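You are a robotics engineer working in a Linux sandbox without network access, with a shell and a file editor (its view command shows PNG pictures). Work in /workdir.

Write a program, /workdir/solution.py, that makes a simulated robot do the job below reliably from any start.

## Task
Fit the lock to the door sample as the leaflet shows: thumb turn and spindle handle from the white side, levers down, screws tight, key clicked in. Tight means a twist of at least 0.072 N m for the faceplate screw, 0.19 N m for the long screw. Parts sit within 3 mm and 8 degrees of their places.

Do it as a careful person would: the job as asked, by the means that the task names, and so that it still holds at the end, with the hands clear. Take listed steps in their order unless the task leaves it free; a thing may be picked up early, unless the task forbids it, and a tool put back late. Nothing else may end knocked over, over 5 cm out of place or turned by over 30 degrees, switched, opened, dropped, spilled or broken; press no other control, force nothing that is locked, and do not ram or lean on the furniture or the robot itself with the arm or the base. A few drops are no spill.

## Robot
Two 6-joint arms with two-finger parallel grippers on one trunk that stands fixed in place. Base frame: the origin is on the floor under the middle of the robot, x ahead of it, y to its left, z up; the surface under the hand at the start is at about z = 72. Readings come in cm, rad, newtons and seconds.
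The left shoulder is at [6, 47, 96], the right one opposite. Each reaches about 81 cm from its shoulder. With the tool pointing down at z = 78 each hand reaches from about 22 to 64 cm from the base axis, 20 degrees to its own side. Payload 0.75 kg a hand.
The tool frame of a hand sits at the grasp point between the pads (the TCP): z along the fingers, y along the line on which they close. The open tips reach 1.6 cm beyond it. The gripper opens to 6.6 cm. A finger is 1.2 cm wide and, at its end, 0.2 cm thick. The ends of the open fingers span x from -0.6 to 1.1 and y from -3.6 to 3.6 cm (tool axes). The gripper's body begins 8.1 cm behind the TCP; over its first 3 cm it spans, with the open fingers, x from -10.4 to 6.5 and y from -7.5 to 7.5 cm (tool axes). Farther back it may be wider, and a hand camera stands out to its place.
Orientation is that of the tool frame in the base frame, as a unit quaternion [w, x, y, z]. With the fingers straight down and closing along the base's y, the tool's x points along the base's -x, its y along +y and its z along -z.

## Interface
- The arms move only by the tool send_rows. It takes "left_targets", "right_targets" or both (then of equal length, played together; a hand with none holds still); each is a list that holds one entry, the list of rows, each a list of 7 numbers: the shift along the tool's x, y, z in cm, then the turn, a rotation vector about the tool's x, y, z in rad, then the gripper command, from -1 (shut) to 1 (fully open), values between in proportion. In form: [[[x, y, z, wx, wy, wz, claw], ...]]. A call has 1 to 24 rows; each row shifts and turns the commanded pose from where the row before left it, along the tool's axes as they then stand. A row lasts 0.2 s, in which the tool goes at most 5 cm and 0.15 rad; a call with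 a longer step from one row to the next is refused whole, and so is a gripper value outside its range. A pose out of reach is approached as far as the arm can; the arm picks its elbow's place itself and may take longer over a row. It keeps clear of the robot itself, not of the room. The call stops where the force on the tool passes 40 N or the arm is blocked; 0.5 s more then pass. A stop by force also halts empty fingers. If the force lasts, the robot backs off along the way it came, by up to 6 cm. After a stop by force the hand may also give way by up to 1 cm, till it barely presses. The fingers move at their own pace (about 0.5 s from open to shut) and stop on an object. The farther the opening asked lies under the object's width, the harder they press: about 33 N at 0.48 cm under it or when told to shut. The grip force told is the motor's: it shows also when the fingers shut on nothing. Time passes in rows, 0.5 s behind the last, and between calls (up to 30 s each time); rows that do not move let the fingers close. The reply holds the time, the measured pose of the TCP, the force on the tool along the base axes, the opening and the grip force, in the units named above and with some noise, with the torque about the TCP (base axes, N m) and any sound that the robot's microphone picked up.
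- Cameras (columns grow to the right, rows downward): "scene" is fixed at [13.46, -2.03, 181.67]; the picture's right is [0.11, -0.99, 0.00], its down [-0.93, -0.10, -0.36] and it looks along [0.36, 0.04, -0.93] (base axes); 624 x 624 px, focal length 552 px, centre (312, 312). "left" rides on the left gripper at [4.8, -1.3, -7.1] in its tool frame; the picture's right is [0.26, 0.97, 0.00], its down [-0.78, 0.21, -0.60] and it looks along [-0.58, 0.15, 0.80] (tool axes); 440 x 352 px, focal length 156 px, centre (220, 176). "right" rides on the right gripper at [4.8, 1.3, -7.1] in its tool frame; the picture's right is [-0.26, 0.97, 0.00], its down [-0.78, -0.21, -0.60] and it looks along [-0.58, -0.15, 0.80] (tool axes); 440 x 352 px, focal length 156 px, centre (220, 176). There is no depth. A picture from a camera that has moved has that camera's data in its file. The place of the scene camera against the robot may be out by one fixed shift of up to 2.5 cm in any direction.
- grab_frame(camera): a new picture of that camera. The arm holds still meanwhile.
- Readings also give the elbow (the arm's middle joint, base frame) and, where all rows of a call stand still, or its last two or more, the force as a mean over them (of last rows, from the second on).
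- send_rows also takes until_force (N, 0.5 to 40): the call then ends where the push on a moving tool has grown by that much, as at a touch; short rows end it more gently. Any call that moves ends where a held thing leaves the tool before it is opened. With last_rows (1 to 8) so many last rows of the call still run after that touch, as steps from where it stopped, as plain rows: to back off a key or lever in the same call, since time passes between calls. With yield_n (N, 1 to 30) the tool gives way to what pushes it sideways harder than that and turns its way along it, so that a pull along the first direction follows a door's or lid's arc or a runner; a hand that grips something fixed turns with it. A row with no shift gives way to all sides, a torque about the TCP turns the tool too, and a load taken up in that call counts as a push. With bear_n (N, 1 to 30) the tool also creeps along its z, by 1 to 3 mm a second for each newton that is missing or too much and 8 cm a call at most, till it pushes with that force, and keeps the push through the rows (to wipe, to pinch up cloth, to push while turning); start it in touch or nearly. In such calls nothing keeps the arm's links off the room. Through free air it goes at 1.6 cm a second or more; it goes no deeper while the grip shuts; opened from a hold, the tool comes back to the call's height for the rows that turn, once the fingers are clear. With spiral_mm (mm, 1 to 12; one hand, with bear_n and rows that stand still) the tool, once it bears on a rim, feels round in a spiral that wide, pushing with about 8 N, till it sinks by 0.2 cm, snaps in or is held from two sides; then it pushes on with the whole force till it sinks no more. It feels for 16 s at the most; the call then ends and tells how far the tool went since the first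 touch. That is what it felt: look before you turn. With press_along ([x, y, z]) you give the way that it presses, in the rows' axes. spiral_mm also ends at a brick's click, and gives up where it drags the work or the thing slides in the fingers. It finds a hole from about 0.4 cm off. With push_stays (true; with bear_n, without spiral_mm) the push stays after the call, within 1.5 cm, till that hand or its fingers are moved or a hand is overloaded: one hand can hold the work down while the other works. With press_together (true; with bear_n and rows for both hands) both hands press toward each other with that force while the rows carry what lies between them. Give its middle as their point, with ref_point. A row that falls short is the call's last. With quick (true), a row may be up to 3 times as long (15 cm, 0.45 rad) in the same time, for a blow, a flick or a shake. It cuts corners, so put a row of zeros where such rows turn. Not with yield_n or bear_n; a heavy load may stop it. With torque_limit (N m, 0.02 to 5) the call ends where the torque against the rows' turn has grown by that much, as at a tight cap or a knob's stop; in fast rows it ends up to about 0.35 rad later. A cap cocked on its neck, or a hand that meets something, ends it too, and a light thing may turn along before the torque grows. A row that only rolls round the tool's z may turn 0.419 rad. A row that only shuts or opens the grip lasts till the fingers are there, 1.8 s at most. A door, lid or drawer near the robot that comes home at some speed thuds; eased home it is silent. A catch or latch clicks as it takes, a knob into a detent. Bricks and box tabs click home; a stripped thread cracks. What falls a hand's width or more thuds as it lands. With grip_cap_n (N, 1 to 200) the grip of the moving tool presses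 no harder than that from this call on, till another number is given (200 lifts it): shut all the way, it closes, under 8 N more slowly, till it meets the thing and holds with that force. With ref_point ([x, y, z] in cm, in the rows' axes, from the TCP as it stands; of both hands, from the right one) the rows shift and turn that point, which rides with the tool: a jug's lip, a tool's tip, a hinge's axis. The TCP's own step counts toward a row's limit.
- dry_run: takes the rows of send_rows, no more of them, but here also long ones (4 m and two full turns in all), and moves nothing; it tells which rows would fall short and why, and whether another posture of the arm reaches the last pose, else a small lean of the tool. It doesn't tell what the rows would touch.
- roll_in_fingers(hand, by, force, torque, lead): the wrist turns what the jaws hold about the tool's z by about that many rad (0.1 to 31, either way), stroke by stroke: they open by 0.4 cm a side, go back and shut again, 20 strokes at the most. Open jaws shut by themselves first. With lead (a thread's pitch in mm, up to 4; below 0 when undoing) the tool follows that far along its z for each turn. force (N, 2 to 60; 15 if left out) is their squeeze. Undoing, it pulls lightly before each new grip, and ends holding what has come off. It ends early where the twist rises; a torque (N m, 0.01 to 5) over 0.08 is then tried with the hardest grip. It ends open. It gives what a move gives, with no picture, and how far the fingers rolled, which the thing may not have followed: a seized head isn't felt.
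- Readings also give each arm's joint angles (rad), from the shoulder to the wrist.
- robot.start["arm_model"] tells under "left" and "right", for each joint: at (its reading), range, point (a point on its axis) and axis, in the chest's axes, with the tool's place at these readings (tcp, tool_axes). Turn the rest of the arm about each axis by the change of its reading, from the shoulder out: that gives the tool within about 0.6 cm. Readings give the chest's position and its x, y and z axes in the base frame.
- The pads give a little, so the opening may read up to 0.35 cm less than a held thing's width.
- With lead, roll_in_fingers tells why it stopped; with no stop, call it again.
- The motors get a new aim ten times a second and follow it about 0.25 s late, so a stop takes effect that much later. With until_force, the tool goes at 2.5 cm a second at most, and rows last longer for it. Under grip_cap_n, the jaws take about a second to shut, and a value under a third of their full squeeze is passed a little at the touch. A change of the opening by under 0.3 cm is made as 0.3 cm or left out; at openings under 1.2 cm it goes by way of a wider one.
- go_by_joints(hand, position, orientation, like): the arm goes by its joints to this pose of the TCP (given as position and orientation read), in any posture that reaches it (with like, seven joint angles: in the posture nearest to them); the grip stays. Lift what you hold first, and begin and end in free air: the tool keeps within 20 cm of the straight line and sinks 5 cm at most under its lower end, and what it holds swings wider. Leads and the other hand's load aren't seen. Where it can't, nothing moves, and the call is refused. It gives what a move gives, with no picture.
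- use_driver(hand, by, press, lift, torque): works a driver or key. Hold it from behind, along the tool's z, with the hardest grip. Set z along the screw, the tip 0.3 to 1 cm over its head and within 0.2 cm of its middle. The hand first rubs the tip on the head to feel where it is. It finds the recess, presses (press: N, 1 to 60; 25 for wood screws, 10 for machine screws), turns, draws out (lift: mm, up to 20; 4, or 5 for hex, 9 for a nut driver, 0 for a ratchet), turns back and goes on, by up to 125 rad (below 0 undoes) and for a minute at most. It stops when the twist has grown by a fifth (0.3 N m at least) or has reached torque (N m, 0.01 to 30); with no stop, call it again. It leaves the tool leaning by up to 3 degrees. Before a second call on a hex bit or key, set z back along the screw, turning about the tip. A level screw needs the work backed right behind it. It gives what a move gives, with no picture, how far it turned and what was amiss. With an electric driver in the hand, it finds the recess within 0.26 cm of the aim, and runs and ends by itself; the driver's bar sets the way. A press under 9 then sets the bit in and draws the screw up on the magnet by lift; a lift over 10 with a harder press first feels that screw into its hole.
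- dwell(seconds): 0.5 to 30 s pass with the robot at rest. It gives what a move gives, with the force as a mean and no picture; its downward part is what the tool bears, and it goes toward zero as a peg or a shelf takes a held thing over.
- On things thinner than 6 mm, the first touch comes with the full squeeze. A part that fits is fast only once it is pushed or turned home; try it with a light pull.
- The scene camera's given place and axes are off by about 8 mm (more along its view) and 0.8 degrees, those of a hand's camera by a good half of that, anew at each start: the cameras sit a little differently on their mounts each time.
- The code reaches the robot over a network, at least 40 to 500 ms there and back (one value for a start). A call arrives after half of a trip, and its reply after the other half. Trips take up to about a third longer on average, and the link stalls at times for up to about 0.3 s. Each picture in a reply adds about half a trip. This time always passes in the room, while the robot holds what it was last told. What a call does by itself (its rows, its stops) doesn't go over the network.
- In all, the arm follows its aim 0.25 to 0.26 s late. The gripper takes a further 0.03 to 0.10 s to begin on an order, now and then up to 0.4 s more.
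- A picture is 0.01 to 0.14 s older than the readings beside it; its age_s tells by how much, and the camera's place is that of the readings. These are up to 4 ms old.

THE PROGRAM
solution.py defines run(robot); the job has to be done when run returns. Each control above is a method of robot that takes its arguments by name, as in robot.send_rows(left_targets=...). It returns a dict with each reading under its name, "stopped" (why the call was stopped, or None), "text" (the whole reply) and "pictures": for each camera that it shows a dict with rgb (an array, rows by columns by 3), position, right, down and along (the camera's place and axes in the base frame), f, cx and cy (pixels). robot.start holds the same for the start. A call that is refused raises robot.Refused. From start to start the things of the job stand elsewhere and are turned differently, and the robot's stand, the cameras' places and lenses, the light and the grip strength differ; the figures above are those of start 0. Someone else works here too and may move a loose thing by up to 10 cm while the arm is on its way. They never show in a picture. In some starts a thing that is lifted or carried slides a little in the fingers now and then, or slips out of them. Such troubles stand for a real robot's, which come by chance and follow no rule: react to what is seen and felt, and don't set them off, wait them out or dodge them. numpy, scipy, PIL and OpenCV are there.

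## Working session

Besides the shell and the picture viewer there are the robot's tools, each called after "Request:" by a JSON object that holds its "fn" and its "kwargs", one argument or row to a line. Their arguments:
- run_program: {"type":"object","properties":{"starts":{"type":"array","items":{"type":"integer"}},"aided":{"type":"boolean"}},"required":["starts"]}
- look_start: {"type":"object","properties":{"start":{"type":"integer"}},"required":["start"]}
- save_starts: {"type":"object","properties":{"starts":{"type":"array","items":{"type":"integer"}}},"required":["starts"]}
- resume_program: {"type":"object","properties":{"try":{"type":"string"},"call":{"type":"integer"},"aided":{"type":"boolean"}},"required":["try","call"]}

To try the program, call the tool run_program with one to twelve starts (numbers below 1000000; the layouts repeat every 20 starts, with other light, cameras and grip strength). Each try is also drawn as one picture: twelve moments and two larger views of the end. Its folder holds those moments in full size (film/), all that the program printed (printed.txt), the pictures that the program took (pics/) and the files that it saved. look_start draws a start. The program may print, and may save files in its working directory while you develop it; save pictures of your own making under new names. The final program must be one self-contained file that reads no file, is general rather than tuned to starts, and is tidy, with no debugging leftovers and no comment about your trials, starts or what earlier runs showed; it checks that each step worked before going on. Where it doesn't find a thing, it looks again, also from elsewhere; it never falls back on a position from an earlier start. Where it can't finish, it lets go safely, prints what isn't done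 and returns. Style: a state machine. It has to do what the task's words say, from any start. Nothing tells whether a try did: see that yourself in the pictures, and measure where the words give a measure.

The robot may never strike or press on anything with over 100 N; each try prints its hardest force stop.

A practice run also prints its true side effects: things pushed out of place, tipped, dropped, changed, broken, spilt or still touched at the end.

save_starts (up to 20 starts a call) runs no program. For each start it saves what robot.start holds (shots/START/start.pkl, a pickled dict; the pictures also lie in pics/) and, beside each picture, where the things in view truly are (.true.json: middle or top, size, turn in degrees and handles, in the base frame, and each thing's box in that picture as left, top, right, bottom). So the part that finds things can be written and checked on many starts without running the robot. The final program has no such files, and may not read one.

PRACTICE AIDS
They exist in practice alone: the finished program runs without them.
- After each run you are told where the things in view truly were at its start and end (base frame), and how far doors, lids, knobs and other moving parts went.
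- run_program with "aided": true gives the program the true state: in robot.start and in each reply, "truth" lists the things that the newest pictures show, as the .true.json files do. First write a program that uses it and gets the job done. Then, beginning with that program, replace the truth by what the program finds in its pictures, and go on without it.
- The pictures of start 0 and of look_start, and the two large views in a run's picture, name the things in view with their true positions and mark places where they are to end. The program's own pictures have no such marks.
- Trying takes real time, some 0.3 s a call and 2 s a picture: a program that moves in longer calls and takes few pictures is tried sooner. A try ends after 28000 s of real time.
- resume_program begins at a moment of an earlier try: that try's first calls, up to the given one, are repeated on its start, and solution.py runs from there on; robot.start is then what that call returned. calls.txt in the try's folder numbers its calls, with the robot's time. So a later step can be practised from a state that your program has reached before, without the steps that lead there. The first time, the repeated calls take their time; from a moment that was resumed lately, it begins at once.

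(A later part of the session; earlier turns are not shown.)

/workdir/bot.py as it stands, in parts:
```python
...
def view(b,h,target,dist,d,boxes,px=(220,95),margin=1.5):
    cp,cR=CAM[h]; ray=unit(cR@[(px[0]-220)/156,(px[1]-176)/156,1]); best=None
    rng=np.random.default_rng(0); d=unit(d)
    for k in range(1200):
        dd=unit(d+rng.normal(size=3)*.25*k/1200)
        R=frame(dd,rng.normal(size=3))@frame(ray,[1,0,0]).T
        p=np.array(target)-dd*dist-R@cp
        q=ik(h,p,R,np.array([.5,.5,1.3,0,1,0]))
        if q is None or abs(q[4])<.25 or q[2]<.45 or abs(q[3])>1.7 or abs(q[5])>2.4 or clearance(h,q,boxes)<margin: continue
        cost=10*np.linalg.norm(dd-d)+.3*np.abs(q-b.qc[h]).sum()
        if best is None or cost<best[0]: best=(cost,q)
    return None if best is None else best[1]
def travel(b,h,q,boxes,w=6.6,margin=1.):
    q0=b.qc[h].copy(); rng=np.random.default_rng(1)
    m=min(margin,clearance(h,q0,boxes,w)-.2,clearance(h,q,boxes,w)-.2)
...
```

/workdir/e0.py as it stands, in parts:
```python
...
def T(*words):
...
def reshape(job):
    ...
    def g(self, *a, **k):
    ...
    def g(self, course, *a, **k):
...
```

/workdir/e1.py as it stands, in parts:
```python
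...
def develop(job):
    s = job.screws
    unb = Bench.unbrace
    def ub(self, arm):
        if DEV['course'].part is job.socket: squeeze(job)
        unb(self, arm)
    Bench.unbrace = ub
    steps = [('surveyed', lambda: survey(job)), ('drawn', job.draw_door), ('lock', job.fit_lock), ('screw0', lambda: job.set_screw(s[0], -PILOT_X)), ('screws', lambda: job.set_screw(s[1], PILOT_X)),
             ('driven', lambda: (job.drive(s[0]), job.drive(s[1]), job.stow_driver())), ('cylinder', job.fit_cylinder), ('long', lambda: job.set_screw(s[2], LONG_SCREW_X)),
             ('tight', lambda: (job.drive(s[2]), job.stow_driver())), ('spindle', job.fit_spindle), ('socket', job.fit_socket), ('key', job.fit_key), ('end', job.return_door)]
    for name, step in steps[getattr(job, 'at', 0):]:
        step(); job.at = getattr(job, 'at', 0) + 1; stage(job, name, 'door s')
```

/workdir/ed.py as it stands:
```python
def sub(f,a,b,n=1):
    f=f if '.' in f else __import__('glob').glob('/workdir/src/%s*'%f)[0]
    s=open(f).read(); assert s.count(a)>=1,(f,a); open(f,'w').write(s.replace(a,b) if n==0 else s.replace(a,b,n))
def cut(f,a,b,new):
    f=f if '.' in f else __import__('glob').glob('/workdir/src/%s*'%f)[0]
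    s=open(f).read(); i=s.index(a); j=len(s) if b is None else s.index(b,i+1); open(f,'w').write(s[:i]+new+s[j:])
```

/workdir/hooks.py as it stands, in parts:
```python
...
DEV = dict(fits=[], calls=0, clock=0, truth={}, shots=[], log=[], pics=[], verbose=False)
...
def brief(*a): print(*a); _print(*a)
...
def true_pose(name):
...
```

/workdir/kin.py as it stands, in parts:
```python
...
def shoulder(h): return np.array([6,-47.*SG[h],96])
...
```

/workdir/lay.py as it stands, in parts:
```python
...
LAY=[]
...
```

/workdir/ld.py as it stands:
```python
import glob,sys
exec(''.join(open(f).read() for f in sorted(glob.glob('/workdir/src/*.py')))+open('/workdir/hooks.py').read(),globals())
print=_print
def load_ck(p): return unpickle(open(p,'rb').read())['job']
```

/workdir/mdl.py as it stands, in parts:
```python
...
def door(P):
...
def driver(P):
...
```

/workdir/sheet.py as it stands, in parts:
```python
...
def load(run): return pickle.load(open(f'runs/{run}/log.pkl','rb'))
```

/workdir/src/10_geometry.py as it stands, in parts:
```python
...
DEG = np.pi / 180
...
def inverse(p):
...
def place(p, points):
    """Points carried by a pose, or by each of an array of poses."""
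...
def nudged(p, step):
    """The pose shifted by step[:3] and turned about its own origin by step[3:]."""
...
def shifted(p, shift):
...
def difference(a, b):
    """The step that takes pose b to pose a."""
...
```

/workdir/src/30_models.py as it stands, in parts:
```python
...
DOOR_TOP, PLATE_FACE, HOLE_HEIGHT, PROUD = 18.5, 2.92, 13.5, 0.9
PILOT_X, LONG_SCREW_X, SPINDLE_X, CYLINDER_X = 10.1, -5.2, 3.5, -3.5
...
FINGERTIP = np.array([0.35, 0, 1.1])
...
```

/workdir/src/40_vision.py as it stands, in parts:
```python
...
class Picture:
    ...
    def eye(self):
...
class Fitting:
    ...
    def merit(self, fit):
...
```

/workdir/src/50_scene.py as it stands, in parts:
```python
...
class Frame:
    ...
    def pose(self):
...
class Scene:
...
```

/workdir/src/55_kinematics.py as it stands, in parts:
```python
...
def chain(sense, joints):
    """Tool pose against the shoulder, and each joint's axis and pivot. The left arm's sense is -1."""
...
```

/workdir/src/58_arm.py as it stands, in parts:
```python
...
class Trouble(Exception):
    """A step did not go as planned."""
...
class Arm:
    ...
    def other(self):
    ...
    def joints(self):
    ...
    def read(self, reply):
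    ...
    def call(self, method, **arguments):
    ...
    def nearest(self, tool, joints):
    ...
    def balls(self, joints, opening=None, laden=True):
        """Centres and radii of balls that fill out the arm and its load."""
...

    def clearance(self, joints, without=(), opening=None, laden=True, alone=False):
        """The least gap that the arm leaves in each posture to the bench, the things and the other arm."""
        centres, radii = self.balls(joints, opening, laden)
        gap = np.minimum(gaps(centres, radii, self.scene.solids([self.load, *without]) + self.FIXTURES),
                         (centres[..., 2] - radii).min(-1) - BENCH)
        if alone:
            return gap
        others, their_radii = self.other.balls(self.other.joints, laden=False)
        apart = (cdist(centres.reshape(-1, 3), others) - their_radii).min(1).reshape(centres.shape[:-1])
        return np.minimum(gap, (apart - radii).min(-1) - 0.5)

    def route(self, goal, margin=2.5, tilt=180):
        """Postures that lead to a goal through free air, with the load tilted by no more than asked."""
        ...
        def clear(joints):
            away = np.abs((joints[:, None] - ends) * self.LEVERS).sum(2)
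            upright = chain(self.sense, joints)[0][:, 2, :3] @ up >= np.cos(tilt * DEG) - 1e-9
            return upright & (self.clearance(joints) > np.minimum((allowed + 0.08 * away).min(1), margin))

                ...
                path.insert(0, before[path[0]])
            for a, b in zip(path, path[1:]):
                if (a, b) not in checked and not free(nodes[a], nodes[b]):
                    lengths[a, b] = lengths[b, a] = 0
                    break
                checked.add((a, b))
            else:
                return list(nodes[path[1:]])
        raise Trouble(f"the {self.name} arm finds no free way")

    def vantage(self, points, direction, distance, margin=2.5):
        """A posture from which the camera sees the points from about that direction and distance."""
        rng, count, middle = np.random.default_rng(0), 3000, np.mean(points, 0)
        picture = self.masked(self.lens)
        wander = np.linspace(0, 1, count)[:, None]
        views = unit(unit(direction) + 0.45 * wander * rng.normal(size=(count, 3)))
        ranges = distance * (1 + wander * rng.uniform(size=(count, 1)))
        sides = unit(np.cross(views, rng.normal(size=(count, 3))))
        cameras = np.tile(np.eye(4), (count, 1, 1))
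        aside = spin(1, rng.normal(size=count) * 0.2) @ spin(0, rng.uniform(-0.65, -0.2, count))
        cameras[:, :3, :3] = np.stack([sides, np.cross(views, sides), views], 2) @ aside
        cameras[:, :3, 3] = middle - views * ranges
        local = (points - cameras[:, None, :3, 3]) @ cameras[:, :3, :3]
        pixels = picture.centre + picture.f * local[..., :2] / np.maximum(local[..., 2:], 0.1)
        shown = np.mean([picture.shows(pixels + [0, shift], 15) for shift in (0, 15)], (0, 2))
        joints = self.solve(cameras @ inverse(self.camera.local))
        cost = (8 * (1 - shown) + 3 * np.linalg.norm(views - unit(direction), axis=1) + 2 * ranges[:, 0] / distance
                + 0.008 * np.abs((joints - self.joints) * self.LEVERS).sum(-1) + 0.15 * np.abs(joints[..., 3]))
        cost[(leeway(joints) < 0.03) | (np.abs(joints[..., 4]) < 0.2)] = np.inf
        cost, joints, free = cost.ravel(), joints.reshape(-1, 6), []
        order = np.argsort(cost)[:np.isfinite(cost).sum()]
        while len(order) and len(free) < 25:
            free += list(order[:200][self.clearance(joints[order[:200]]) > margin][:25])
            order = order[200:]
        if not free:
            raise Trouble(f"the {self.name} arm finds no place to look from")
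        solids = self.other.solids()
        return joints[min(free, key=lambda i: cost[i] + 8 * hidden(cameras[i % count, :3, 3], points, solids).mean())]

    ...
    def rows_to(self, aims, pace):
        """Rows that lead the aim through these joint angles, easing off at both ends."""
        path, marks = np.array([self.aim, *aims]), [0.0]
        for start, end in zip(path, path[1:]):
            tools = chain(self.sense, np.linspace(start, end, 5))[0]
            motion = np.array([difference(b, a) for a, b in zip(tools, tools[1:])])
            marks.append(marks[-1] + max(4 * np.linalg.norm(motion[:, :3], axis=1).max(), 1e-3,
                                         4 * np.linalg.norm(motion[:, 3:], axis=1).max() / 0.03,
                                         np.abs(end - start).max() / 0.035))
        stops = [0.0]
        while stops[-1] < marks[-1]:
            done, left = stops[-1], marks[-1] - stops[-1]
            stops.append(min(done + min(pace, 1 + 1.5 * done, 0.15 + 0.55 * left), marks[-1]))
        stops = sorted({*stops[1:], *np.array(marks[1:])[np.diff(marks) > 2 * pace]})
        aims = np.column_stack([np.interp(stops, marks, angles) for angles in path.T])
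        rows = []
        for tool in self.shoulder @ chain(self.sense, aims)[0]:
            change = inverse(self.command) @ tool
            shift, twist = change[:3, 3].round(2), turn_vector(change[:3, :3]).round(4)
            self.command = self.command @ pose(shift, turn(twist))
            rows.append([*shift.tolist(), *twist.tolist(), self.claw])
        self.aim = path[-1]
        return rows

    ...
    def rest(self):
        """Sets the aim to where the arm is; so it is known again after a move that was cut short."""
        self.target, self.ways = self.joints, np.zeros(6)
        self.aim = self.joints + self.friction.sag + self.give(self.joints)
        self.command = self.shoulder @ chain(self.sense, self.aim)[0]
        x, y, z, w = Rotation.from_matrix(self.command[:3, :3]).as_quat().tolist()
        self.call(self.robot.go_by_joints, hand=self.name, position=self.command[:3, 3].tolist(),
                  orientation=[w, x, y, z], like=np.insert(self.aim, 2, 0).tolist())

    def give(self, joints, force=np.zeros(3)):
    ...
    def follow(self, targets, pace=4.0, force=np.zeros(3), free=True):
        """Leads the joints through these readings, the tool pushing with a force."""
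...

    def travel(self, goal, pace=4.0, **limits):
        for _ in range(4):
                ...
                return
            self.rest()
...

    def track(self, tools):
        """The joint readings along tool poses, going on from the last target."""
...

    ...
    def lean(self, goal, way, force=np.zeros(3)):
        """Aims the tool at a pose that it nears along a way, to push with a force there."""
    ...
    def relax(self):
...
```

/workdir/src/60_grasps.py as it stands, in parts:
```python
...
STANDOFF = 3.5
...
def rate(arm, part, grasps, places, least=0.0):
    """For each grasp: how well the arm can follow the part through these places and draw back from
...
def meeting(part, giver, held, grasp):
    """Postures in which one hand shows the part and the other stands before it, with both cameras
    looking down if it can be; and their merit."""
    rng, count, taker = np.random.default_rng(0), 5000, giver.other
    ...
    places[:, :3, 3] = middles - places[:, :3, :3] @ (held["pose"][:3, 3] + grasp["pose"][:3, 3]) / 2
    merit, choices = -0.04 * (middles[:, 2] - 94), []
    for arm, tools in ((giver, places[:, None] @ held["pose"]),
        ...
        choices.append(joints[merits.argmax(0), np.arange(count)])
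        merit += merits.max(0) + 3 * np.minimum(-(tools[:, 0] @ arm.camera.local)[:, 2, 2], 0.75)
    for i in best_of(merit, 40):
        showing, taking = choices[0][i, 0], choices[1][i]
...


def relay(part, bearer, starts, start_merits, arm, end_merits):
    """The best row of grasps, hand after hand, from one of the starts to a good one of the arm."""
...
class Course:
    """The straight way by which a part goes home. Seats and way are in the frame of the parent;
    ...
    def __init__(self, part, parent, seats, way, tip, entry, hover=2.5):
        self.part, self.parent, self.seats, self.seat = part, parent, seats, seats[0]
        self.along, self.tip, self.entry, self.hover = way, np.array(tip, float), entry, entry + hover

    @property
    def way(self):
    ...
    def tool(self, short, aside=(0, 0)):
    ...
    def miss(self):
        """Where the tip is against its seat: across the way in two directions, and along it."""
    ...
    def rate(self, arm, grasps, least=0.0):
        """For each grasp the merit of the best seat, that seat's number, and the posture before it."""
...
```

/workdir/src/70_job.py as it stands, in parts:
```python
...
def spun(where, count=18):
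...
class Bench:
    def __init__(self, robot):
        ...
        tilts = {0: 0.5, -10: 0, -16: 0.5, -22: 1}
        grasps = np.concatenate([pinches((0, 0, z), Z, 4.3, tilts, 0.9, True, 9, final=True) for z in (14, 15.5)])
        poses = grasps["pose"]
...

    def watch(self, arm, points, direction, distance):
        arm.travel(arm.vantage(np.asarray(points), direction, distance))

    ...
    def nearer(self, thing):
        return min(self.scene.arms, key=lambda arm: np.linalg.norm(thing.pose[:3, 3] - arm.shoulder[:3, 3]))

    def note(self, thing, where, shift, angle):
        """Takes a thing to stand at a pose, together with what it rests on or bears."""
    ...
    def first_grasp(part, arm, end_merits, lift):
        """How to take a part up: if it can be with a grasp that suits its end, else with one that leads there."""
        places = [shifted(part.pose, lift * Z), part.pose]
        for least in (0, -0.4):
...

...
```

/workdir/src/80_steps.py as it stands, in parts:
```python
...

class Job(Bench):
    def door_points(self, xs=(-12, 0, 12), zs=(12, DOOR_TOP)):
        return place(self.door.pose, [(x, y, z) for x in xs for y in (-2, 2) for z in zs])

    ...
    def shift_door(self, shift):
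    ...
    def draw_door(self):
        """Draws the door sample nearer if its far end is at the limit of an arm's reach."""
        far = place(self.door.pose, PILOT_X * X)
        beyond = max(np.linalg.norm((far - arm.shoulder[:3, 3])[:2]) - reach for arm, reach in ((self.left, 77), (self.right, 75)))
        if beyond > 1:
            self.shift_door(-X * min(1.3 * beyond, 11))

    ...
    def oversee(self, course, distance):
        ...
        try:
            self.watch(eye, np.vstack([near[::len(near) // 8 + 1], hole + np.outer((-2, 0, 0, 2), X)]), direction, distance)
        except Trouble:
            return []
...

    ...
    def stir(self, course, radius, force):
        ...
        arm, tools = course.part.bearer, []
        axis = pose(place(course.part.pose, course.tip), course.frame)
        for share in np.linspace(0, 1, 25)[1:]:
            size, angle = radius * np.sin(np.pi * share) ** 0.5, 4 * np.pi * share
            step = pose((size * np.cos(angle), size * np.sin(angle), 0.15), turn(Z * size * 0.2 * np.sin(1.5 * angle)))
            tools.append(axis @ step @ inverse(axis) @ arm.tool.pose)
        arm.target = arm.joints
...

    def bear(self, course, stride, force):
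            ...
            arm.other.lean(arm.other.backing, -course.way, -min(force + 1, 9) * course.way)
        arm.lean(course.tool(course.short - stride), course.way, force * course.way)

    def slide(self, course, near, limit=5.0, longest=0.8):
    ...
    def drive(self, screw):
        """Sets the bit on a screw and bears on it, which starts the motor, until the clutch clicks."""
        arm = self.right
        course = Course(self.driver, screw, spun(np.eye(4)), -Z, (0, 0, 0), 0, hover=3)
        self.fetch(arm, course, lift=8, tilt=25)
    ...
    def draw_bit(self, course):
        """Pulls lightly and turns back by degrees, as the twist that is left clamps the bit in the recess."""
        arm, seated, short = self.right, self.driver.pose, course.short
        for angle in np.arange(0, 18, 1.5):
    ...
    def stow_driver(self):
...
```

Request:
{"fn": "run_program", "kwargs": {
  "starts": [56,41]
}}

```text
start 56: the program ran to its end; ended at 50 s after 30 calls; force stops 0; side effects: none; picture: runs/073_start56/film.png
truly, at the start (base frame, cm): mortise lock middle [53.9, 23.6, 77.5], turned -98.0 degrees; lock cylinder middle [70.4, 36.3, 74.5], turned -141.0 degrees; spindle handle middle [52.6, 41.7, 72.9], turned 29.0 degrees; socket handle middle [50.1, -8.9, 72.9], turned 9.0 degrees; door key middle [60.5, -19.6, 74.4], turned -74.0 degrees; screw stand middle [46.5, -26.3, 74.2], turned -54.0 degrees; electric cross screwdriver middle [61.8, -34.7, 87.9], turned -59.0 degrees; key rest middle [60.6, -19.7, 73.0], turned -74.0 degrees; door sample middle [62.0, 5.0, 81.2], turned -90.0 degrees; way bar (green end pushed in: it drives in; red: o middle [61.4, -34.9, 82.8], slid to 0.5 (shut -0.5, open 0.5); tool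 block middle [61.9, -34.6, 75.5], turned -59.0 degrees
truly, at the end (base frame, cm): mortise lock middle [53.9, 23.6, 77.5], turned -98.0 degrees; lock cylinder middle [70.4, 36.3, 74.5], turned -141.0 degrees; spindle handle middle [52.6, 41.7, 72.9], turned 29.0 degrees; socket handle middle [50.1, -8.9, 72.9], turned 9.0 degrees; door key middle [60.5, -19.6, 74.4], turned -74.0 degrees; electric cross screwdriver middle [61.8, -34.7, 87.9], turned -59.0 degrees; way bar (green end pushed in: it drives in; red: o middle [61.4, -34.9, 82.8], slid to 0.5 (shut -0.5, open 0.5); door sample middle [62.0, 5.0, 81.2], turned -90.0 degrees; tool block middle [61.9, -34.6, 75.5], turned -59.0 degrees; key rest middle [60.6, -19.7, 73.0], turned -74.0 degrees; leaflet middle [87.4, 39.9, 85.3], turned -92.0 degrees; cylinder rest middle [71.1, 35.5, 73.0], turned -74.0 degrees; lock holder middle [53.9, 23.6, 74.0], turned -98.0 degrees; tape measure middle [97.0, -22.0, 75.3], turned -70.0 degrees; screw stand middle [46.5, -26.3, 74.2], turned -54.0 degrees; pencil middle [95.0, -41.0, 72.4], turned -80.0 degrees
truly, parts that move: way bar (green end pushed in: it drives in; red: o slides from -5 (shut) to 5 (open) mm: 5 at the start, 5 to 5 on the way, 5 at the end
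1.11:9 0.99:10 0.91:11 0.79:11 0.69:13 0.57:13 0.49:12 0.56:17 0.60:17 0.71:18 0.81:17 0.89:15 1.01:15
1.10:11 1.00:11 0.89:12 0.81:10 0.69:14 0.57:13 0.48:8 0.55:17 0.60:13 0.71:17 0.80:16 0.90:16 1.00:14

start 41: the program ran to its end; ended at 50 s after 30 calls; force stops 0; side effects: none; picture: runs/073_start41/film.png
truly, at the start (base frame, cm): mortise lock middle [51.2, 12.8, 77.5], turned -69.0 degrees; lock cylinder middle [49.5, 31.5, 74.5], turned -153.0 degrees; spindle handle middle [37.1, 30.6, 72.9], turned -2.0 degrees; socket handle middle [35.1, -19.9, 72.9], turned 4.0 degrees; door key middle [50.5, -25.0, 74.4], turned -93.0 degrees; faceplate screw middle [47.1, -31.7, 76.8], turned -81.0 degrees; faceplate screw middle [47.7, -35.7, 76.8], turned -81.0 degrees; long screw middle [48.3, -39.7, 75.4], turned -81.0 degrees; lock holder middle [51.2, 12.8, 74.0], turned -69.0 degrees; door sample middle [52.0, -5.0, 81.2], turned -90.0 degrees; cylinder rest middle [50.0, 30.6, 73.0], turned -86.0 degrees; electric cross screwdriver middle [59.7, -37.1, 87.9], turned -76.0 degrees; key rest middle [50.5, -25.2, 73.0], turned -93.0 degrees; screw stand middle [47.7, -35.7, 74.2], turned -81.0 degrees; way bar (green end pushed in: it drives in; red: o middle [59.2, -37.2, 82.8], slid to 0.5 (shut -0.5, open 0.5)
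truly, at the end (base frame, cm): mortise lock middle [51.2, 12.8, 77.5], turned -69.0 degrees; lock cylinder middle [49.5, 31.5, 74.5], turned -153.0 degrees; spindle handle middle [37.1, 30.6, 72.9], turned -2.0 degrees; socket handle middle [35.1, -19.9, 72.9], turned 4.0 degrees; door key middle [50.5, -25.0, 74.4], turned -93.0 degrees; faceplate screw middle [47.1, -31.7, 76.8], turned -81.0 degrees; faceplate screw middle [47.7, -35.7, 76.8], turned -81.0 degrees; long screw middle [48.3, -39.7, 75.4], turned -81.0 degrees; electric cross screwdriver middle [59.7, -37.1, 87.9], turned -76.0 degrees; leaflet middle [83.2, 12.3, 85.3], turned -91.0 degrees; way bar (green end pushed in: it drives in; red: o middle [59.2, -37.2, 82.8], slid to 0.5 (shut -0.5, open 0.5); electric cross screwdriver shaft middle [59.7, -37.0, 77.5], turned to -0.0 degrees (shut 0.0, open 360.0); tape measure middle [87.0, -32.0, 75.3], turned -70.0 degrees; tool block middle [59.8, -37.0, 75.5], turned -76.0 degrees; door sample middle [52.0, -5.0, 81.2], turned -90.0 degrees; lock holder middle [51.2, 12.8, 74.0], turned -69.0 degrees
truly, parts that move: way bar (green end pushed in: it drives in; red: o slides from -5 (shut) to 5 (open) mm: 5 at the start, 5 to 5 on the way, 5 at the end; electric cross screwdriver shaft turns from 0 (shut) to 360 (open) degrees: -0 at the start, -0 to -0 on the way, -0 at the end
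1.10:10 1.00:12 0.89:12 0.79:14 0.69:14 0.59:4 0.49:13 0.55:18 0.60:13 0.71:17 0.81:17 0.90:17 1.00:15
1.11:10 0.99:12 0.89:13 0.79:12 0.70:13 0.60:12 0.49:13 0.55:18 0.61:15 0.69:17 0.81:17 0.91:15 1.01:14
```

```bash
cd /workdir && cat > e2.py <<'E'
def develop(job):
    for a in job.scene.arms: a.read(job.robot.start)
    arm = job.right; arm.rest(); brief(arm.joints, arm.force)
    for i in range(6):
        arm.follow([arm.target + [0, -0.015, 0, 0, 0, 0]], pace=1); brief(arm.aim[1].round(3), arm.joints[1].round(3), arm.force)
    q = arm.target
    for i in range(2):
        arm.follow([q + [-0.3, -0.21, 0.5, 0.4, 0.16, -0.6]], pace=1 + 2 * i); brief(arm.aim - arm.joints, arm.force)
        arm.follow([q], pace=3); brief(arm.aim - arm.joints, arm.force)
E
python3 mk.py e2.py runs/071_start56/ck_fail.pkl
```

```text
['== fail  call 264  t=523.0  cpu 114\n']
```

Request:
{"fn": "resume_program", "kwargs": {
  "try": "071_start56",
  "call": 262
}}

```text
start 56: the program ran to its end; ended at 528 s after 6 calls; force stops 1, the hardest at 40 N; side effects: wj lock tools power is still touched; picture: runs/074_start56/film.png
truly, at the start (base frame, cm): mortise lock middle [53.9, 23.6, 77.5], turned -98.0 degrees; lock cylinder middle [70.4, 36.3, 74.5], turned -141.0 degrees; spindle handle middle [52.6, 41.7, 72.9], turned 29.0 degrees; socket handle middle [50.1, -8.9, 72.9], turned 9.0 degrees; door key middle [60.5, -19.6, 74.4], turned -74.0 degrees; screw stand middle [46.5, -26.3, 74.2], turned -54.0 degrees; electric cross screwdriver middle [61.8, -34.7, 87.9], turned -59.0 degrees; key rest middle [60.6, -19.7, 73.0], turned -74.0 degrees; door sample middle [62.0, 5.0, 81.2], turned -90.0 degrees; way bar (green end pushed in: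 it drives in; red: o middle [61.4, -34.9, 82.8], slid to 0.5 (shut -0.5, open 0.5); tool block middle [61.9, -34.6, 75.5], turned -59.0 degrees
truly, at the end (base frame, cm): mortise lock middle [51.9, 5.2, 87.7], turned -89.0 degrees; lock cylinder middle [70.4, 36.3, 74.5], turned -141.0 degrees; spindle handle middle [52.6, 41.7, 72.9], turned 29.0 degrees; door key middle [60.5, -19.6, 74.4], turned -74.0 degrees; faceplate screw middle [62.0, 5.4, 89.7], turned -104.0 degrees; electric cross screwdriver middle [61.4, 5.9, 109.7], turned -29.0 degrees; way bar (green end pushed in: it drives in; red: o middle [61.3, 5.2, 104.7], slid to 0.5 (shut -0.5, open 0.5); electric cross screwdriver shaft middle [61.7, 5.5, 99.4], turned to -4670.0 degrees (shut 0.0, open 360.0); door sample middle [51.9, 5.2, 81.2], turned -89.0 degrees; lock holder middle [53.9, 23.6, 74.0], turned -98.0 degrees; key rest middle [60.6, -19.7, 73.0], turned -74.0 degrees
truly, parts that move: way bar (green end pushed in: it drives in; red: o slides from -5 (shut) to 5 (open) mm: 5 at the start, 5 to 5 on the way, 5 at the end; electric cross screwdriver shaft turns from 0 (shut) to 360 (open) degrees: -4670 at the start, -4670 to -4670 on the way, -4670 at the end
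[0.68 0.91 0.56 0.85 0.47 2.14] [ 4.9  3.  -1.3]
0.853 0.91 [ 6.2  3.6 -7.4]
0.824 0.91 [23.  15.5 -7.8]
0.799 0.91 [ 19.5  13.4 -13. ]
FAIL develop > _logged_follow > follow > send <run_path>.Trouble: stopped in row 3 (right hand): the force on the tool passed its limit at 40 N (the readings are from after the stop); the commanded pose is now the measured one
```

```bash
cd /workdir && python3 lay.py; cat > e2.py <<'E'
def develop(job):
    for a in job.scene.arms: a.read(job.robot.start)
    arm = job.right; arm.rest(); brief(arm.joints, arm.force)
    arm.follow([arm.target + [-0.2, 0, 0, 0, 0, 0]], pace=1)
    for i in range(9):
        arm.target = arm.joints
        arm.follow([arm.joints + [0, 0, 0.06, 0, -0.04, 0]], pace=1, free=False); q = arm.joints
        arm.follow([arm.target + [0, -0.03, 0, 0, 0, 0]], pace=.3, free=False)
        brief(q, (arm.aim[1] - q[1]).round(3), (arm.joints[1] - q[1]).round(3), np.linalg.norm((arm.tool.pose - arm.shoulder)[:2, 3]).round(1), arm.tool.pose[2, 3].round(1), arm.force)
E
python3 mk.py e2.py runs/071_start56/ck_fail.pkl
```

```text
 0  52   0 |  52  18   18 |  58  41  -64 |     3 |  43  37   12 |  36 -20   26 |  68 -19   -8 |  49 -38   33 |  68 -36   13 |  80  27   -6
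 1  52  -5 |  51  13   21 |  50  32  -63 |     4 |  37  31   -2 |  35 -20    4 |  50 -25   -3 |  48 -36    9 |  60 -37   14 |  83  12   -1
 2  57   5 |  48  20  -18 |  67  45  -82 |   -15 |  46  42    5 |  40 -14  -10 |  64 -19    7 |  42 -33    8 |  58 -34   22 |  87  26   -3
 3  57   0 |  48  19   -5 |  63  37  -73 |    -6 |  48  40   34 |  43 -14   -6 |  60 -19  -17 |  44 -35   -3 |  59 -40   -6 |  81  34    1
 4  57  -5 |  48  12  -26 |  66  34  -32 |    35 |  51  36   19 |  50 -22   27 |  67 -18    3 |  45 -35    2 |  71 -31    4 |  84  24    4
 5  57   5 |  55  26  -16 |  55  42  -85 |   -18 |  40  41   -7 |  53 -15   21 |  67 -17   -3 |  44 -32  -14 |  57 -27   11 |  86  37   -5
 6  52  10 |  58  28   -9 |  62  42  -56 |    11 |  38  49    7 |  40  -9    0 |  54 -10   27 |  45 -24   14 |  56 -29  -36 |  82  42    2
 7  57  -5 |  54  16   12 |  58  32  -84 |   -17 |  45  34   -8 |  41 -22   27 |  62 -29   -1 |  44 -35   -4 |  71 -36    9 |  80  31   -5
 8  57  -5 |  61  17   16 |  67  31  -59 |     8 |  46  33  -20 |  50 -28   20 |  55 -19   10 |  54 -41  -13 |  70 -37    0 |  84  28   -2
 9  52   0 |  53  20  -10 |  57  38  -33 |    34 |  41  35  -32 |  45 -19   33 |  59 -15  -29 |  47 -38  -14 |  66 -34    2 |  81  30    4
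10  57   5 |  63  25   22 |  61  44  -55 |    12 |  48  43   23 |  40 -12   16 |  53 -18   -9 |  44 -32   39 |  56 -30   16 |  86  33    1
11  52   0 |  42  17  -12 |  54  43  -88 |   -21 |  42  35    2 |  47 -22    7 |  68 -18   -3 |  46 -39   -5 |  67 -33  -19 |  73  36    8
12  52   0 |  40  18  -16 |  56  26  -53 |    14 |  37  39   -8 |  41 -18  -10 |  55 -20   37 |  47 -32  -21 |  66 -36   21 |  81  26    6
13  57  -5 |  55  17   13 |  59  38 -103 |       |  39  31   -8 |  53 -22  -16 |  70 -20    4 |  47 -38  -14 |  65 -36   19 |             
14  57   5 |  56  22  -25 |  61  42  -75 |    -8 |  47  36    0 |  49 -11  -32 |  66 -13   36 |  42 -32   27 |  57 -31  -36 |  86  21   -5
15  52   5 |  58  22   26 |  51  47 -100 |       |  37  38  -14 |  46 -10  -10 |  63 -15  -39 |  46 -35  -28 |  60 -27  -29 |             
16  62   5 |  54  24   -8 |  70  36  -51 |    16 |  53  42   29 |  50  -9    9 |  60 -20   16 |  46 -26   36 |  62 -35   31 |  87  40   -2
17  57   0 |  45  22   -1 |  58  41  -95 |       |  45  38   -1 |  50 -15   10 |  66 -16    6 |              |              |             
18  57  -5 |  54   9    5 |  56  35  -75 |    -8 |  41  26   11 |  45 -23   20 |  58 -18   -9 |  45 -36  -13 |  61 -37   -7 |             
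19  57   5 |  58  25  -31 |  60  45  -33 |    34 |  46  44   21 |  42 -18   17 |  53 -16   30 |  45 -33  -15 |  58 -33   34 |  87  29   -4
['== fail  call 264  t=523.0  cpu 114\n']
```

Request:
{"fn": "resume_program", "kwargs": {
  "try": "071_start56",
  "call": 262
}}

```text
start 56: the program ran to its end; ended at 563 s after 20 calls; force stops 0; side effects: wj lock tools power is still touched; picture: runs/075_start56/film.png
truly, at the start (base frame, cm): mortise lock middle [53.9, 23.6, 77.5], turned -98.0 degrees; lock cylinder middle [70.4, 36.3, 74.5], turned -141.0 degrees; spindle handle middle [52.6, 41.7, 72.9], turned 29.0 degrees; socket handle middle [50.1, -8.9, 72.9], turned 9.0 degrees; door key middle [60.5, -19.6, 74.4], turned -74.0 degrees; screw stand middle [46.5, -26.3, 74.2], turned -54.0 degrees; electric cross screwdriver middle [61.8, -34.7, 87.9], turned -59.0 degrees; key rest middle [60.6, -19.7, 73.0], turned -74.0 degrees; door sample middle [62.0, 5.0, 81.2], turned -90.0 degrees; way bar (green end pushed in: it drives in; red: o middle [61.4, -34.9, 82.8], slid to 0.5 (shut -0.5, open 0.5); tool block middle [61.9, -34.6, 75.5], turned -59.0 degrees
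truly, at the end (base frame, cm): mortise lock middle [51.9, 5.2, 87.7], turned -89.0 degrees; lock cylinder middle [70.4, 36.3, 74.5], turned -141.0 degrees; spindle handle middle [52.6, 41.7, 72.9], turned 29.0 degrees; door key middle [59.9, -19.7, 74.4], turned -143.0 degrees; faceplate screw middle [62.0, 5.4, 89.7], turned -104.0 degrees; electric cross screwdriver middle [67.4, -15.1, 85.5], turned -56.0 degrees; way bar (green end pushed in: it drives in; red: o middle [65.3, -17.1, 81.3], slid to 0.5 (shut -0.5, open 0.5); electric cross screwdriver shaft middle [63.9, -18.6, 76.4], turned to -4886.0 degrees (shut 0.0, open 360.0); key rest middle [59.9, -19.9, 73.0], turned -76.0 degrees; tool block middle [61.9, -34.6, 75.5], turned -59.0 degrees; screw stand middle [46.5, -26.3, 74.2], turned -54.0 degrees; door sample middle [51.9, 5.2, 81.2], turned -89.0 degrees; tape measure middle [97.0, -22.0, 75.3], turned -70.0 degrees; pencil middle [95.0, -41.0, 72.4], turned -80.0 degrees; lock holder middle [53.9, 23.6, 74.0], turned -98.0 degrees
truly, parts that move: way bar (green end pushed in: it drives in; red: o slides from -5 (shut) to 5 (open) mm: 5 at the start, 5 to 5 on the way, 5 at the end; electric cross screwdriver shaft turns from 0 (shut) to 360 (open) degrees: -4670 at the start, -4886 to -4670 on the way, -4886 at the end
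[0.68 0.91 0.56 0.85 0.47 2.14] [ 4.7  2.8 -1.3]
[0.48 0.91 0.63 0.85 0.44 2.13] -0.068 -0.0 75.5 106.0 [17.5  7.3 -8. ]
[0.48 0.9  0.72 0.87 0.39 2.1 ] -0.071 -0.0 75.4 102.5 [19.3  7.3 -9.5]
[0.48 0.9  0.81 0.87 0.34 2.08] -0.069 0.001 74.9 99.1 [ 20.2   7.6 -10.4]
[0.48 0.9  0.9  0.87 0.29 2.07] -0.07 0.001 74.1 95.5 [ 16.2   6.  -10.9]
[0.48 0.9  0.99 0.87 0.23 2.05] -0.071 0.0 73.0 92.0 [ 13.5   5.5 -12.7]
[0.47 0.89 1.07 0.86 0.19 2.06] -0.071 -0.015 71.8 89.8 [ 11.    2.7 -11.2]
[0.47 0.88 1.16 0.9  0.14 2.01] -0.072 -0.015 70.3 87.4 [  5.9   1.5 -10.2]
[0.47 0.85 1.24 0.8  0.09 2.1 ] -0.064 -0.009 68.8 85.6 [ 10.3   2.4 -11.6]
[0.48 0.82 1.32 0.72 0.04 2.16] -0.049 -0.003 67.4 84.5 [ 9.7  2.5 -9.2]
```

```bash
cd /workdir
cat > p.py <<'E'
from ed import *
sub('58','''    def clearance(self, joints, without=(), opening=None, laden=True, alone=False):
        """The least gap that the arm leaves in each posture to the bench, the things and the other arm."""''','''    def span(self, point):
        return np.linalg.norm((point - self.shoulder[:3, 3])[:2])

    def clearance(self, joints, without=(), opening=None, laden=True, alone=False, coming=()):
        """The least gap that the arm leaves in each posture to the bench, the things and the other arm,
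        also in the postures that this is coming to."""''')
sub('58','''        others, their_radii = self.other.balls(self.other.joints, laden=False)
        apart = (cdist(centres.reshape(-1, 3), others) - their_radii).min(1).reshape(centres.shape[:-1])
        return np.minimum(gap, (apart - radii).min(-1) - 0.5)

    def route(self, goal, margin=2.5, tilt=180):''','''        for posture in (self.other.joints, *coming):
            others, their_radii = self.other.balls(posture, laden=False)
            apart = (cdist(centres.reshape(-1, 3), others) - their_radii).min(1).reshape(centres.shape[:-1])
            gap = np.minimum(gap, (apart - radii).min(-1) - 0.5)
        return gap

    def route(self, goal, tilt=180, margin=2.5):''')
sub('58','''        raise Trouble(f"the {self.name} arm finds no free way")

    def vantage(self, points, direction, distance, margin=2.5):''','''        return None

    def vantage(self, points, direction, distance, coming=()):''')
sub('58','self.clearance(joints[order[:200]]) > margin]','self.clearance(joints[order[:200]], coming=coming) > 2.2]')
sub('58','min(pace, 1 + 1.5 * done,','min(pace, 0.5 + 0.7 * done,')
cut('58','    def travel(','    def track(','''    def travel(self, goal, pace=4.0, tilt=180):
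        for _ in range(4):
            route = self.route(goal, tilt) or self.route(goal, 2 * tilt) or self.route(goal, margin=1.5)
            if route is None:
                break
            self.follow(route, pace)
            if np.abs(self.joints - goal).max() < 0.1:
                return
            self.rest()
        raise Trouble(f"the {self.name} arm finds no free way")

''')
sub('58','np.cos(tilt * DEG)','np.cos(min(tilt, 180) * DEG)')
sub('58','''        self.call(self.robot.go_by_joints, hand=self.name, position=self.command[:3, 3].tolist(),
                  orientation=[w, x, y, z], like=np.insert(self.aim, 2, 0).tolist())
''','''        goal = dict(hand=self.name, position=self.command[:3, 3].tolist(), orientation=[w, x, y, z],
                    like=np.insert(self.aim, 2, 0).tolist())
        try:
            self.call(self.robot.go_by_joints, **goal)
        except self.robot.Refused:
            self.other.relax()
            self.call(self.robot.go_by_joints, **goal)
''')
sub('70','''    def watch(self, arm, points, direction, distance):
        arm.travel(arm.vantage(np.asarray(points), direction, distance))''','''    def watch(self, arm, points, direction, distance, coming=()):
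        arm.travel(arm.vantage(np.asarray(points), direction, distance, coming))''')
sub('70','key=lambda arm: np.linalg.norm(thing.pose[:3, 3] - arm.shoulder[:3, 3]))','key=lambda arm: arm.span(thing.pose[:3, 3]))')
sub('70','for z in (14, 15.5)])','for z in (13.8, 15.5, 17.5)])')
sub('80','''        beyond = max(np.linalg.norm((far - arm.shoulder[:3, 3])[:2]) - reach for arm, reach in ((self.left, 77), (self.right, 75)))
        if beyond > 1:
            self.shift_door(-X * min(1.3 * beyond, 11))''','''        beyond = max(self.right.span(far) - FREE_REACH, min(arm.span(far) for arm in self.scene.arms) - LADEN_REACH,
                     self.left.span(self.door.pose[:3, 3]) + 2 - LADEN_REACH)
        if beyond > 1:
            self.shift_door(-X * min(1.4 * beyond, 11.5))''')
sub('80','''class Job(Bench):
''','''FREE_REACH, LADEN_REACH = 74.5, 68.0


class Job(Bench):
''')
sub('80','''        try:
            self.watch(eye, np.vstack([near[::len(near) // 8 + 1], hole + np.outer((-2, 0, 0, 2), X)]), direction, distance)''','''        points = np.vstack([near[::len(near) // 8 + 1], hole + np.outer((-2, 0, 0, 2), X)])
        tools = [course.tool(course.entry / 2), course.tool(0), course.tool(0) @ pose(-STANDOFF * Z)]
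        try:
            self.watch(eye, points, direction, distance, [eye.other.nearest(tool, eye.other.joints) for tool in tools])''')
sub('80','''        arm.lean(course.tool(course.short - stride), course.way, force * course.way)
''','''        miss = difference(course.tool(course.short), arm.tool.pose)
        miss[:3] -= course.way * (miss[:3] @ course.way)
        course.trim = 0.75 * course.trim + 0.6 * miss / max(1, 2.5 * np.linalg.norm(miss[:3]), 25 * np.linalg.norm(miss[3:]))
        arm.lean(nudged(course.tool(course.short - stride), course.trim), course.way, force * course.way)
''')
sub('80','''        axis = pose(place(course.part.pose, course.tip), course.frame)
''','''        axis, tool = pose(place(course.part.pose, course.tip), course.frame), course.tool(course.short)
''')
sub('80','tools.append(axis @ step @ inverse(axis) @ arm.tool.pose)','tools.append(axis @ step @ inverse(axis) @ tool)')
sub('60','''entry, entry + hover
''','''entry, entry + hover
        self.trim = np.zeros(6)
''')
sub('80','''        arm = self.right
        course = Course(self.driver, screw,''','''        arm = self.driver.bearer or self.right
        if arm.span(screw.pose[:3, 3]) > max(LADEN_REACH, arm.other.span(screw.pose[:3, 3])) + 1.5:
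            arm = arm.other
        course = Course(self.driver, screw,''')
sub('80','arm, seated, short = self.right, self.driver.pose','arm, seated, short = self.driver.bearer, self.driver.pose')
sub('60','''        merit += merits.max(0) + 3 * np.minimum(-(tools[:, 0] @ arm.camera.local)[:, 2, 2], 0.75)
''','''        lever = place(places, [part.centre])[:, 0] - place(tools[:, 0], [FINGERTIP])[:, 0]
        merit += (merits.max(0) + 3 * np.minimum(-(tools[:, 0] @ arm.camera.local)[:, 2, 2], 0.75)
                  - 0.5 * np.maximum(part.weight * np.abs(np.cross(lever, tools[:, 0, :3, 1])[:, 2]) - 3, 0))
''')
sub('e1.py','(job.drive(s[0]), job.drive(s[1]), job.stow_driver())','(job.drive(s[1]), job.drive(s[0]), job.stow_driver())')
E
python3 p.py; cat t_p.py
```

```text
from dev import *
from lay import LAY
for f in ('src/60_grasps.py','src/70_job.py'): exec(compile(open(f).read(),f,'exec'))
class R:
    def __init__(s,n): s.start=pickle.load(open('shots/%d/start.pkl'%n,'rb'))
def tp(T,name):
    t = T[name]; c = np.array(t['centre'], float); R = turn(Z * (t['yaw'] + 90) * DEG)
    if name == 'lock cylinder':
        R = turn(Z * (T['cylinder rest']['yaw'] + 90 if 'cylinder rest' in T else YAW) * DEG); return pose(c + R @ [.5, -1.3, 0], R)
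    if name == 'door key': return pose(c + R @ [0, .15, 0], R)
    if name == 'spindle handle': return pose(c, turn(Z * t['yaw'] * DEG) @ turn(-Y * np.pi / 2)) @ pose((0, 1, 4.95))
    if name == 'socket handle': return pose(c, turn(Z * (t['yaw'] + 180) * DEG) @ turn(Y * np.pi / 2)) @ pose((0, -2.8, 4.95))
    c[2] = {'mortise lock': 80.3, 'electric cross screwdriver': 72.6, 'screw stand': 76.5}.get(name, 72)
    return pose(c, R)
NAMES = {'door': 'door sample', 'lock': 'mortise lock', 'cylinder': 'lock cylinder', 'key': 'door key', 'driver': 'electric cross screwdriver', 'stand': 'screw stand', 'spindle': 'spindle handle', 'socket': 'socket handle'}
YAW=-25
def desc(where,g):
    a=(where@g)[:3,2]; return '%4.0f/%2.0f%s'%(np.degrees(np.arctan2(a[1],a[0])),np.degrees(np.arcsin(-a[2])),'u' if (where@g)[2,0]>0 else 'd')
if __name__=='__main__':
  for n in (map(int,sys.argv[1:]) if sys.argv[1:] else range(20)):
    t0=time.time(); b=Bench(R(n)); T=dict(LAY[n]); T.setdefault('door sample',dict(centre=[57,5,0],yaw=-90))
    for a,nm in NAMES.items():
        if nm in T: b.note(getattr(b,a),tp(T,nm),.3,2)
    d=b.door; far=place(d.pose,(PILOT_X,0,0)); ex=max(np.hypot(*(far-a.shoulder[:3,3])[:2]) for a in b.scene.arms)-74.5
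    if ex>1: d.local=shifted(d.local,-X*min(4.2,ex/.78))
    out=['%2d %2.0f %2.0f'%(n,*d.pose[:2,3])]
    C=[(b.left,Course(b.lock,d,[pose((0,0,DOOR_TOP))],-Z,(0,0,-7.4),7.1),6),
       (b.right,Course(b.screws[1],d,spun(pose((PILOT_X,0,DOOR_TOP+1.2))),-Z,(0,0,-2.4),1.2),2.5),
       (b.right,Course(b.driver,d,spun(pose((PILOT_X,0,DOOR_TOP))),-Z,(0,0,0),.9),8),
       (b.left,Course(b.cylinder,d,[pose((CYLINDER_X,0,HOLE_HEIGHT))],-Y,(-.8,-3.1,0),6.02),3),
       (b.right,Course(b.key,d,[pose((CYLINDER_X,-3.6,HOLE_HEIGHT))],Y,(0,2.6,0),2.1),3),
       (b.left,Course(b.spindle,d,[pose((SPINDLE_X,PLATE_FACE,HOLE_HEIGHT))],-Y,(0,-7.6,0),7.6),5),
       (b.right,Course(b.socket,d,[pose((SPINDLE_X,-PLATE_FACE,HOLE_HEIGHT),turn(Z*np.pi))],Y,(0,0,0),1.76),5)]
    for arm,c,lift in C:
        p=c.part
        if not p.known: out.append('?'*18); continue
        e=c.rate(arm,p.grasps)[0]; r=rate(arm,p,p.grasps,[shifted(p.pose,lift*Z),p.pose])[0]; k=best_of(r+e,1)
        if len(k): k=k[0]; out.append('%s %3.1f %3.1f'%(desc(p.pose,p.grasps[k]['pose']),r[k],e[k]))
        else:
            row=relay(p,arm,p.grasps,r,arm,e)
            out.append('NONE %d %d'%(np.isfinite(r).sum(),np.isfinite(e).sum()) if row is None else 'R'+desc(p.pose,row[0]['pose'])+' '+'/'.join('%.1f'%g['width'] if p not in (b.spindle,b.socket) else '%.0f'%place(g['pose'],[.35,0,.4])[2] for g in row)+desc(c.place(0),row[2]['pose']))
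    print('|'.join(out),'%.0fs'%(time.time()-t0))
  print([len(p.grasps) for p in (b.door,b.lock,b.cylinder,b.key,b.driver,b.screws[0],b.spindle,b.socket)])
```

```bash
cd /workdir && cat > t_b.py <<'E'
from ld import *
from lay import LAY
class R:
    def __init__(s,n): s.start=pickle.load(open('shots/%d/start.pkl'%n,'rb'))
NAMES = {'door': 'door sample', 'lock': 'mortise lock', 'cylinder': 'lock cylinder', 'key': 'door key', 'driver': 'electric cross screwdriver', 'stand': 'screw stand', 'spindle': 'spindle handle', 'socket': 'socket handle','leaflet':'leaflet'}
Scene.sight=_sight
def desc(where,g):
    a=(where@g)[:3,2]; return '%4.0f/%2.0f%s'%(np.degrees(np.arctan2(a[1],a[0])),np.degrees(np.arcsin(-a[2])),'u' if (where@g)[2,0]>0 else 'd')
def make(n):
    b=Job(R(n)); DEV['truth']=T=dict(LAY[n]); T.setdefault('cylinder rest',dict(yaw=T['lock cylinder']['yaw']+67))
    for a,nm in NAMES.items():
        if nm in T: b.note(getattr(b,a),true_pose(nm),.3,2)
    def sd(shift): b.door.local=shifted(b.door.local,shift)
    b.shift_door=sd; b.draw_door(); return b
if __name__=='__main__':
  for n in (0,2,3,5,6,10,14,15,16,19):
    b=make(n); d=b.door; p=b.driver; t0=time.time()
    far=place(d.pose,PILOT_X*X); out=[n,d.pose[:2,3],round(b.right.span(far),1),round(b.left.span(far),1)]
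    if out[2]>69.5:
        c=Course(p,d,spun(pose((PILOT_X,0,DOOR_TOP+.9))),-Z,(0,0,0),0,3)
        e=c.rate(b.left,p.grasps)[0]; r=rate(b.right,p,p.grasps,[shifted(p.pose,8*Z),p.pose])[0]
        row=relay(p,b.right,p.grasps,r,b.left,e)
        out+=[(desc(p.pose,g['pose']),round(g['pose'][2,3],1)) for g in row]
        m,sh,tk=meeting(p,b.right,*row); w=b.right.base.pose@chain(1,sh)[0]@inverse(row[0]['pose']); out+=[w[:3,3],w[:3,2],sh,tk]
    print(*out,round(time.time()-t0,1))
E
sed -i 's/^Scene.sight=_sight/import ld; Scene.sight=ld._sight/' t_b.py; python3 t_b.py
```

```text
0 [44.74  0.  ] 67.8 67.8 0.0
2 [48.4  5. ] 73.9 67.2 ('  22/10d', np.float64(14.3)) ('-158/10u', np.float64(17.3)) [54.02 -4.71 90.21] [-0.65  0.44  0.62] [ 0.88  0.41  1.78 -0.1  -0.41 -0.84] [0.44 0.71 1.36 1.61 1.51 0.18] 5.4
3 [45.5  0. ] 68.3 68.3 0.0
5 [48.4  5. ] 73.9 67.2 ('  11/10d', np.float64(18.0)) ('-169/10u', np.float64(13.6)) [39.44 -8.47 91.64] [0.34 0.15 0.93] [ 0.47  0.43  1.35  1.33  1.19 -1.31] [ 0.65  0.55  1.49 -1.25 -0.98 -1.78] 5.6
6 [44.33 10.  ] 74.8 60.9 ('  54/10u', np.float64(13.6)) ('-126/10u', np.float64(17.3)) [50.32 -8.41 86.23] [-0.32 -0.07  0.94] [0.4  0.5  1.72 1.72 1.19 0.58] [0.74 0.55 1.4  1.68 0.7  0.91] 6.9
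10 [48.4  5. ] 73.9 67.2 ('  16/10d', np.float64(14.3)) ('-164/10u', np.float64(17.3)) [54.02 -4.71 90.21] [-0.65  0.44  0.62] [ 0.88  0.41  1.78 -0.1  -0.41 -0.84] [0.44 0.71 1.36 1.61 1.51 0.18] 5.3
14 [48.4  5. ] 73.9 67.2 ('  54/10u', np.float64(13.6)) ('-126/10u', np.float64(17.3)) [50.32 -8.41 86.23] [-0.32 -0.07  0.94] [0.4  0.5  1.72 1.72 1.19 0.58] [0.74 0.55 1.4  1.68 0.7  0.91] 5.4
15 [49.09  5.  ] 74.4 67.8 ('  61/10u', np.float64(13.6)) ('-119/10u', np.float64(17.3)) [50.32 -8.41 86.23] [-0.32 -0.07  0.94] [0.4  0.5  1.72 1.72 1.19 0.58] [0.74 0.55 1.4  1.68 0.7  0.91] 5.0
16 [50.5  5. ] 75.4 68.9 ('  31/10u', np.float64(13.6)) ('-149/10u', np.float64(17.3)) [50.65 -5.68 87.45] [-0.24 -0.11  0.96] [0.41 0.6  1.49 1.64 1.27 0.79] [0.72 0.48 1.43 1.62 0.62 1.06] 5.0
19 [48.4  5. ] 73.9 67.2 ('  34/10u', np.float64(17.3)) ('-146/10u', np.float64(13.6)) [45.9  -4.43 94.78] [-0.21  0.14  0.97] [0.7  0.16 1.68 1.53 0.55 1.21] [0.55 0.55 1.31 1.58 1.23 1.05] 5.4
```

```bash
cd /workdir && cat > p.py <<'E'
from ed import *
sub('60','''        lever = place(places, [part.centre])[:, 0] - place(tools[:, 0], [FINGERTIP])[:, 0]
        merit += (merits.max(0) + 3 * np.minimum(-(tools[:, 0] @ arm.camera.local)[:, 2, 2], 0.75)
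                  - 0.5 * np.maximum(part.weight * np.abs(np.cross(lever, tools[:, 0, :3, 1])[:, 2]) - 3, 0))
''','''        merit += merits.max(0) + 3 * np.minimum(-(tools[:, 0] @ arm.camera.local)[:, 2, 2], 0.75)
''')
sub('60','merit, choices = -0.04 * (middles[:, 2] - 94), []','merit, choices = -0.04 * (middles[:, 2] - 94) + 8 * (part.weight > 2) * (places[:, 2, 2] - 1), []')
sub('60','''with both cameras
    looking down if it can be; and their merit."""''','''if it can be with
    both cameras looking down and a heavy part upright; and their merit."""''')
E
python3 p.py; python3 mk.py e1.py
```

```text
(no output)
```

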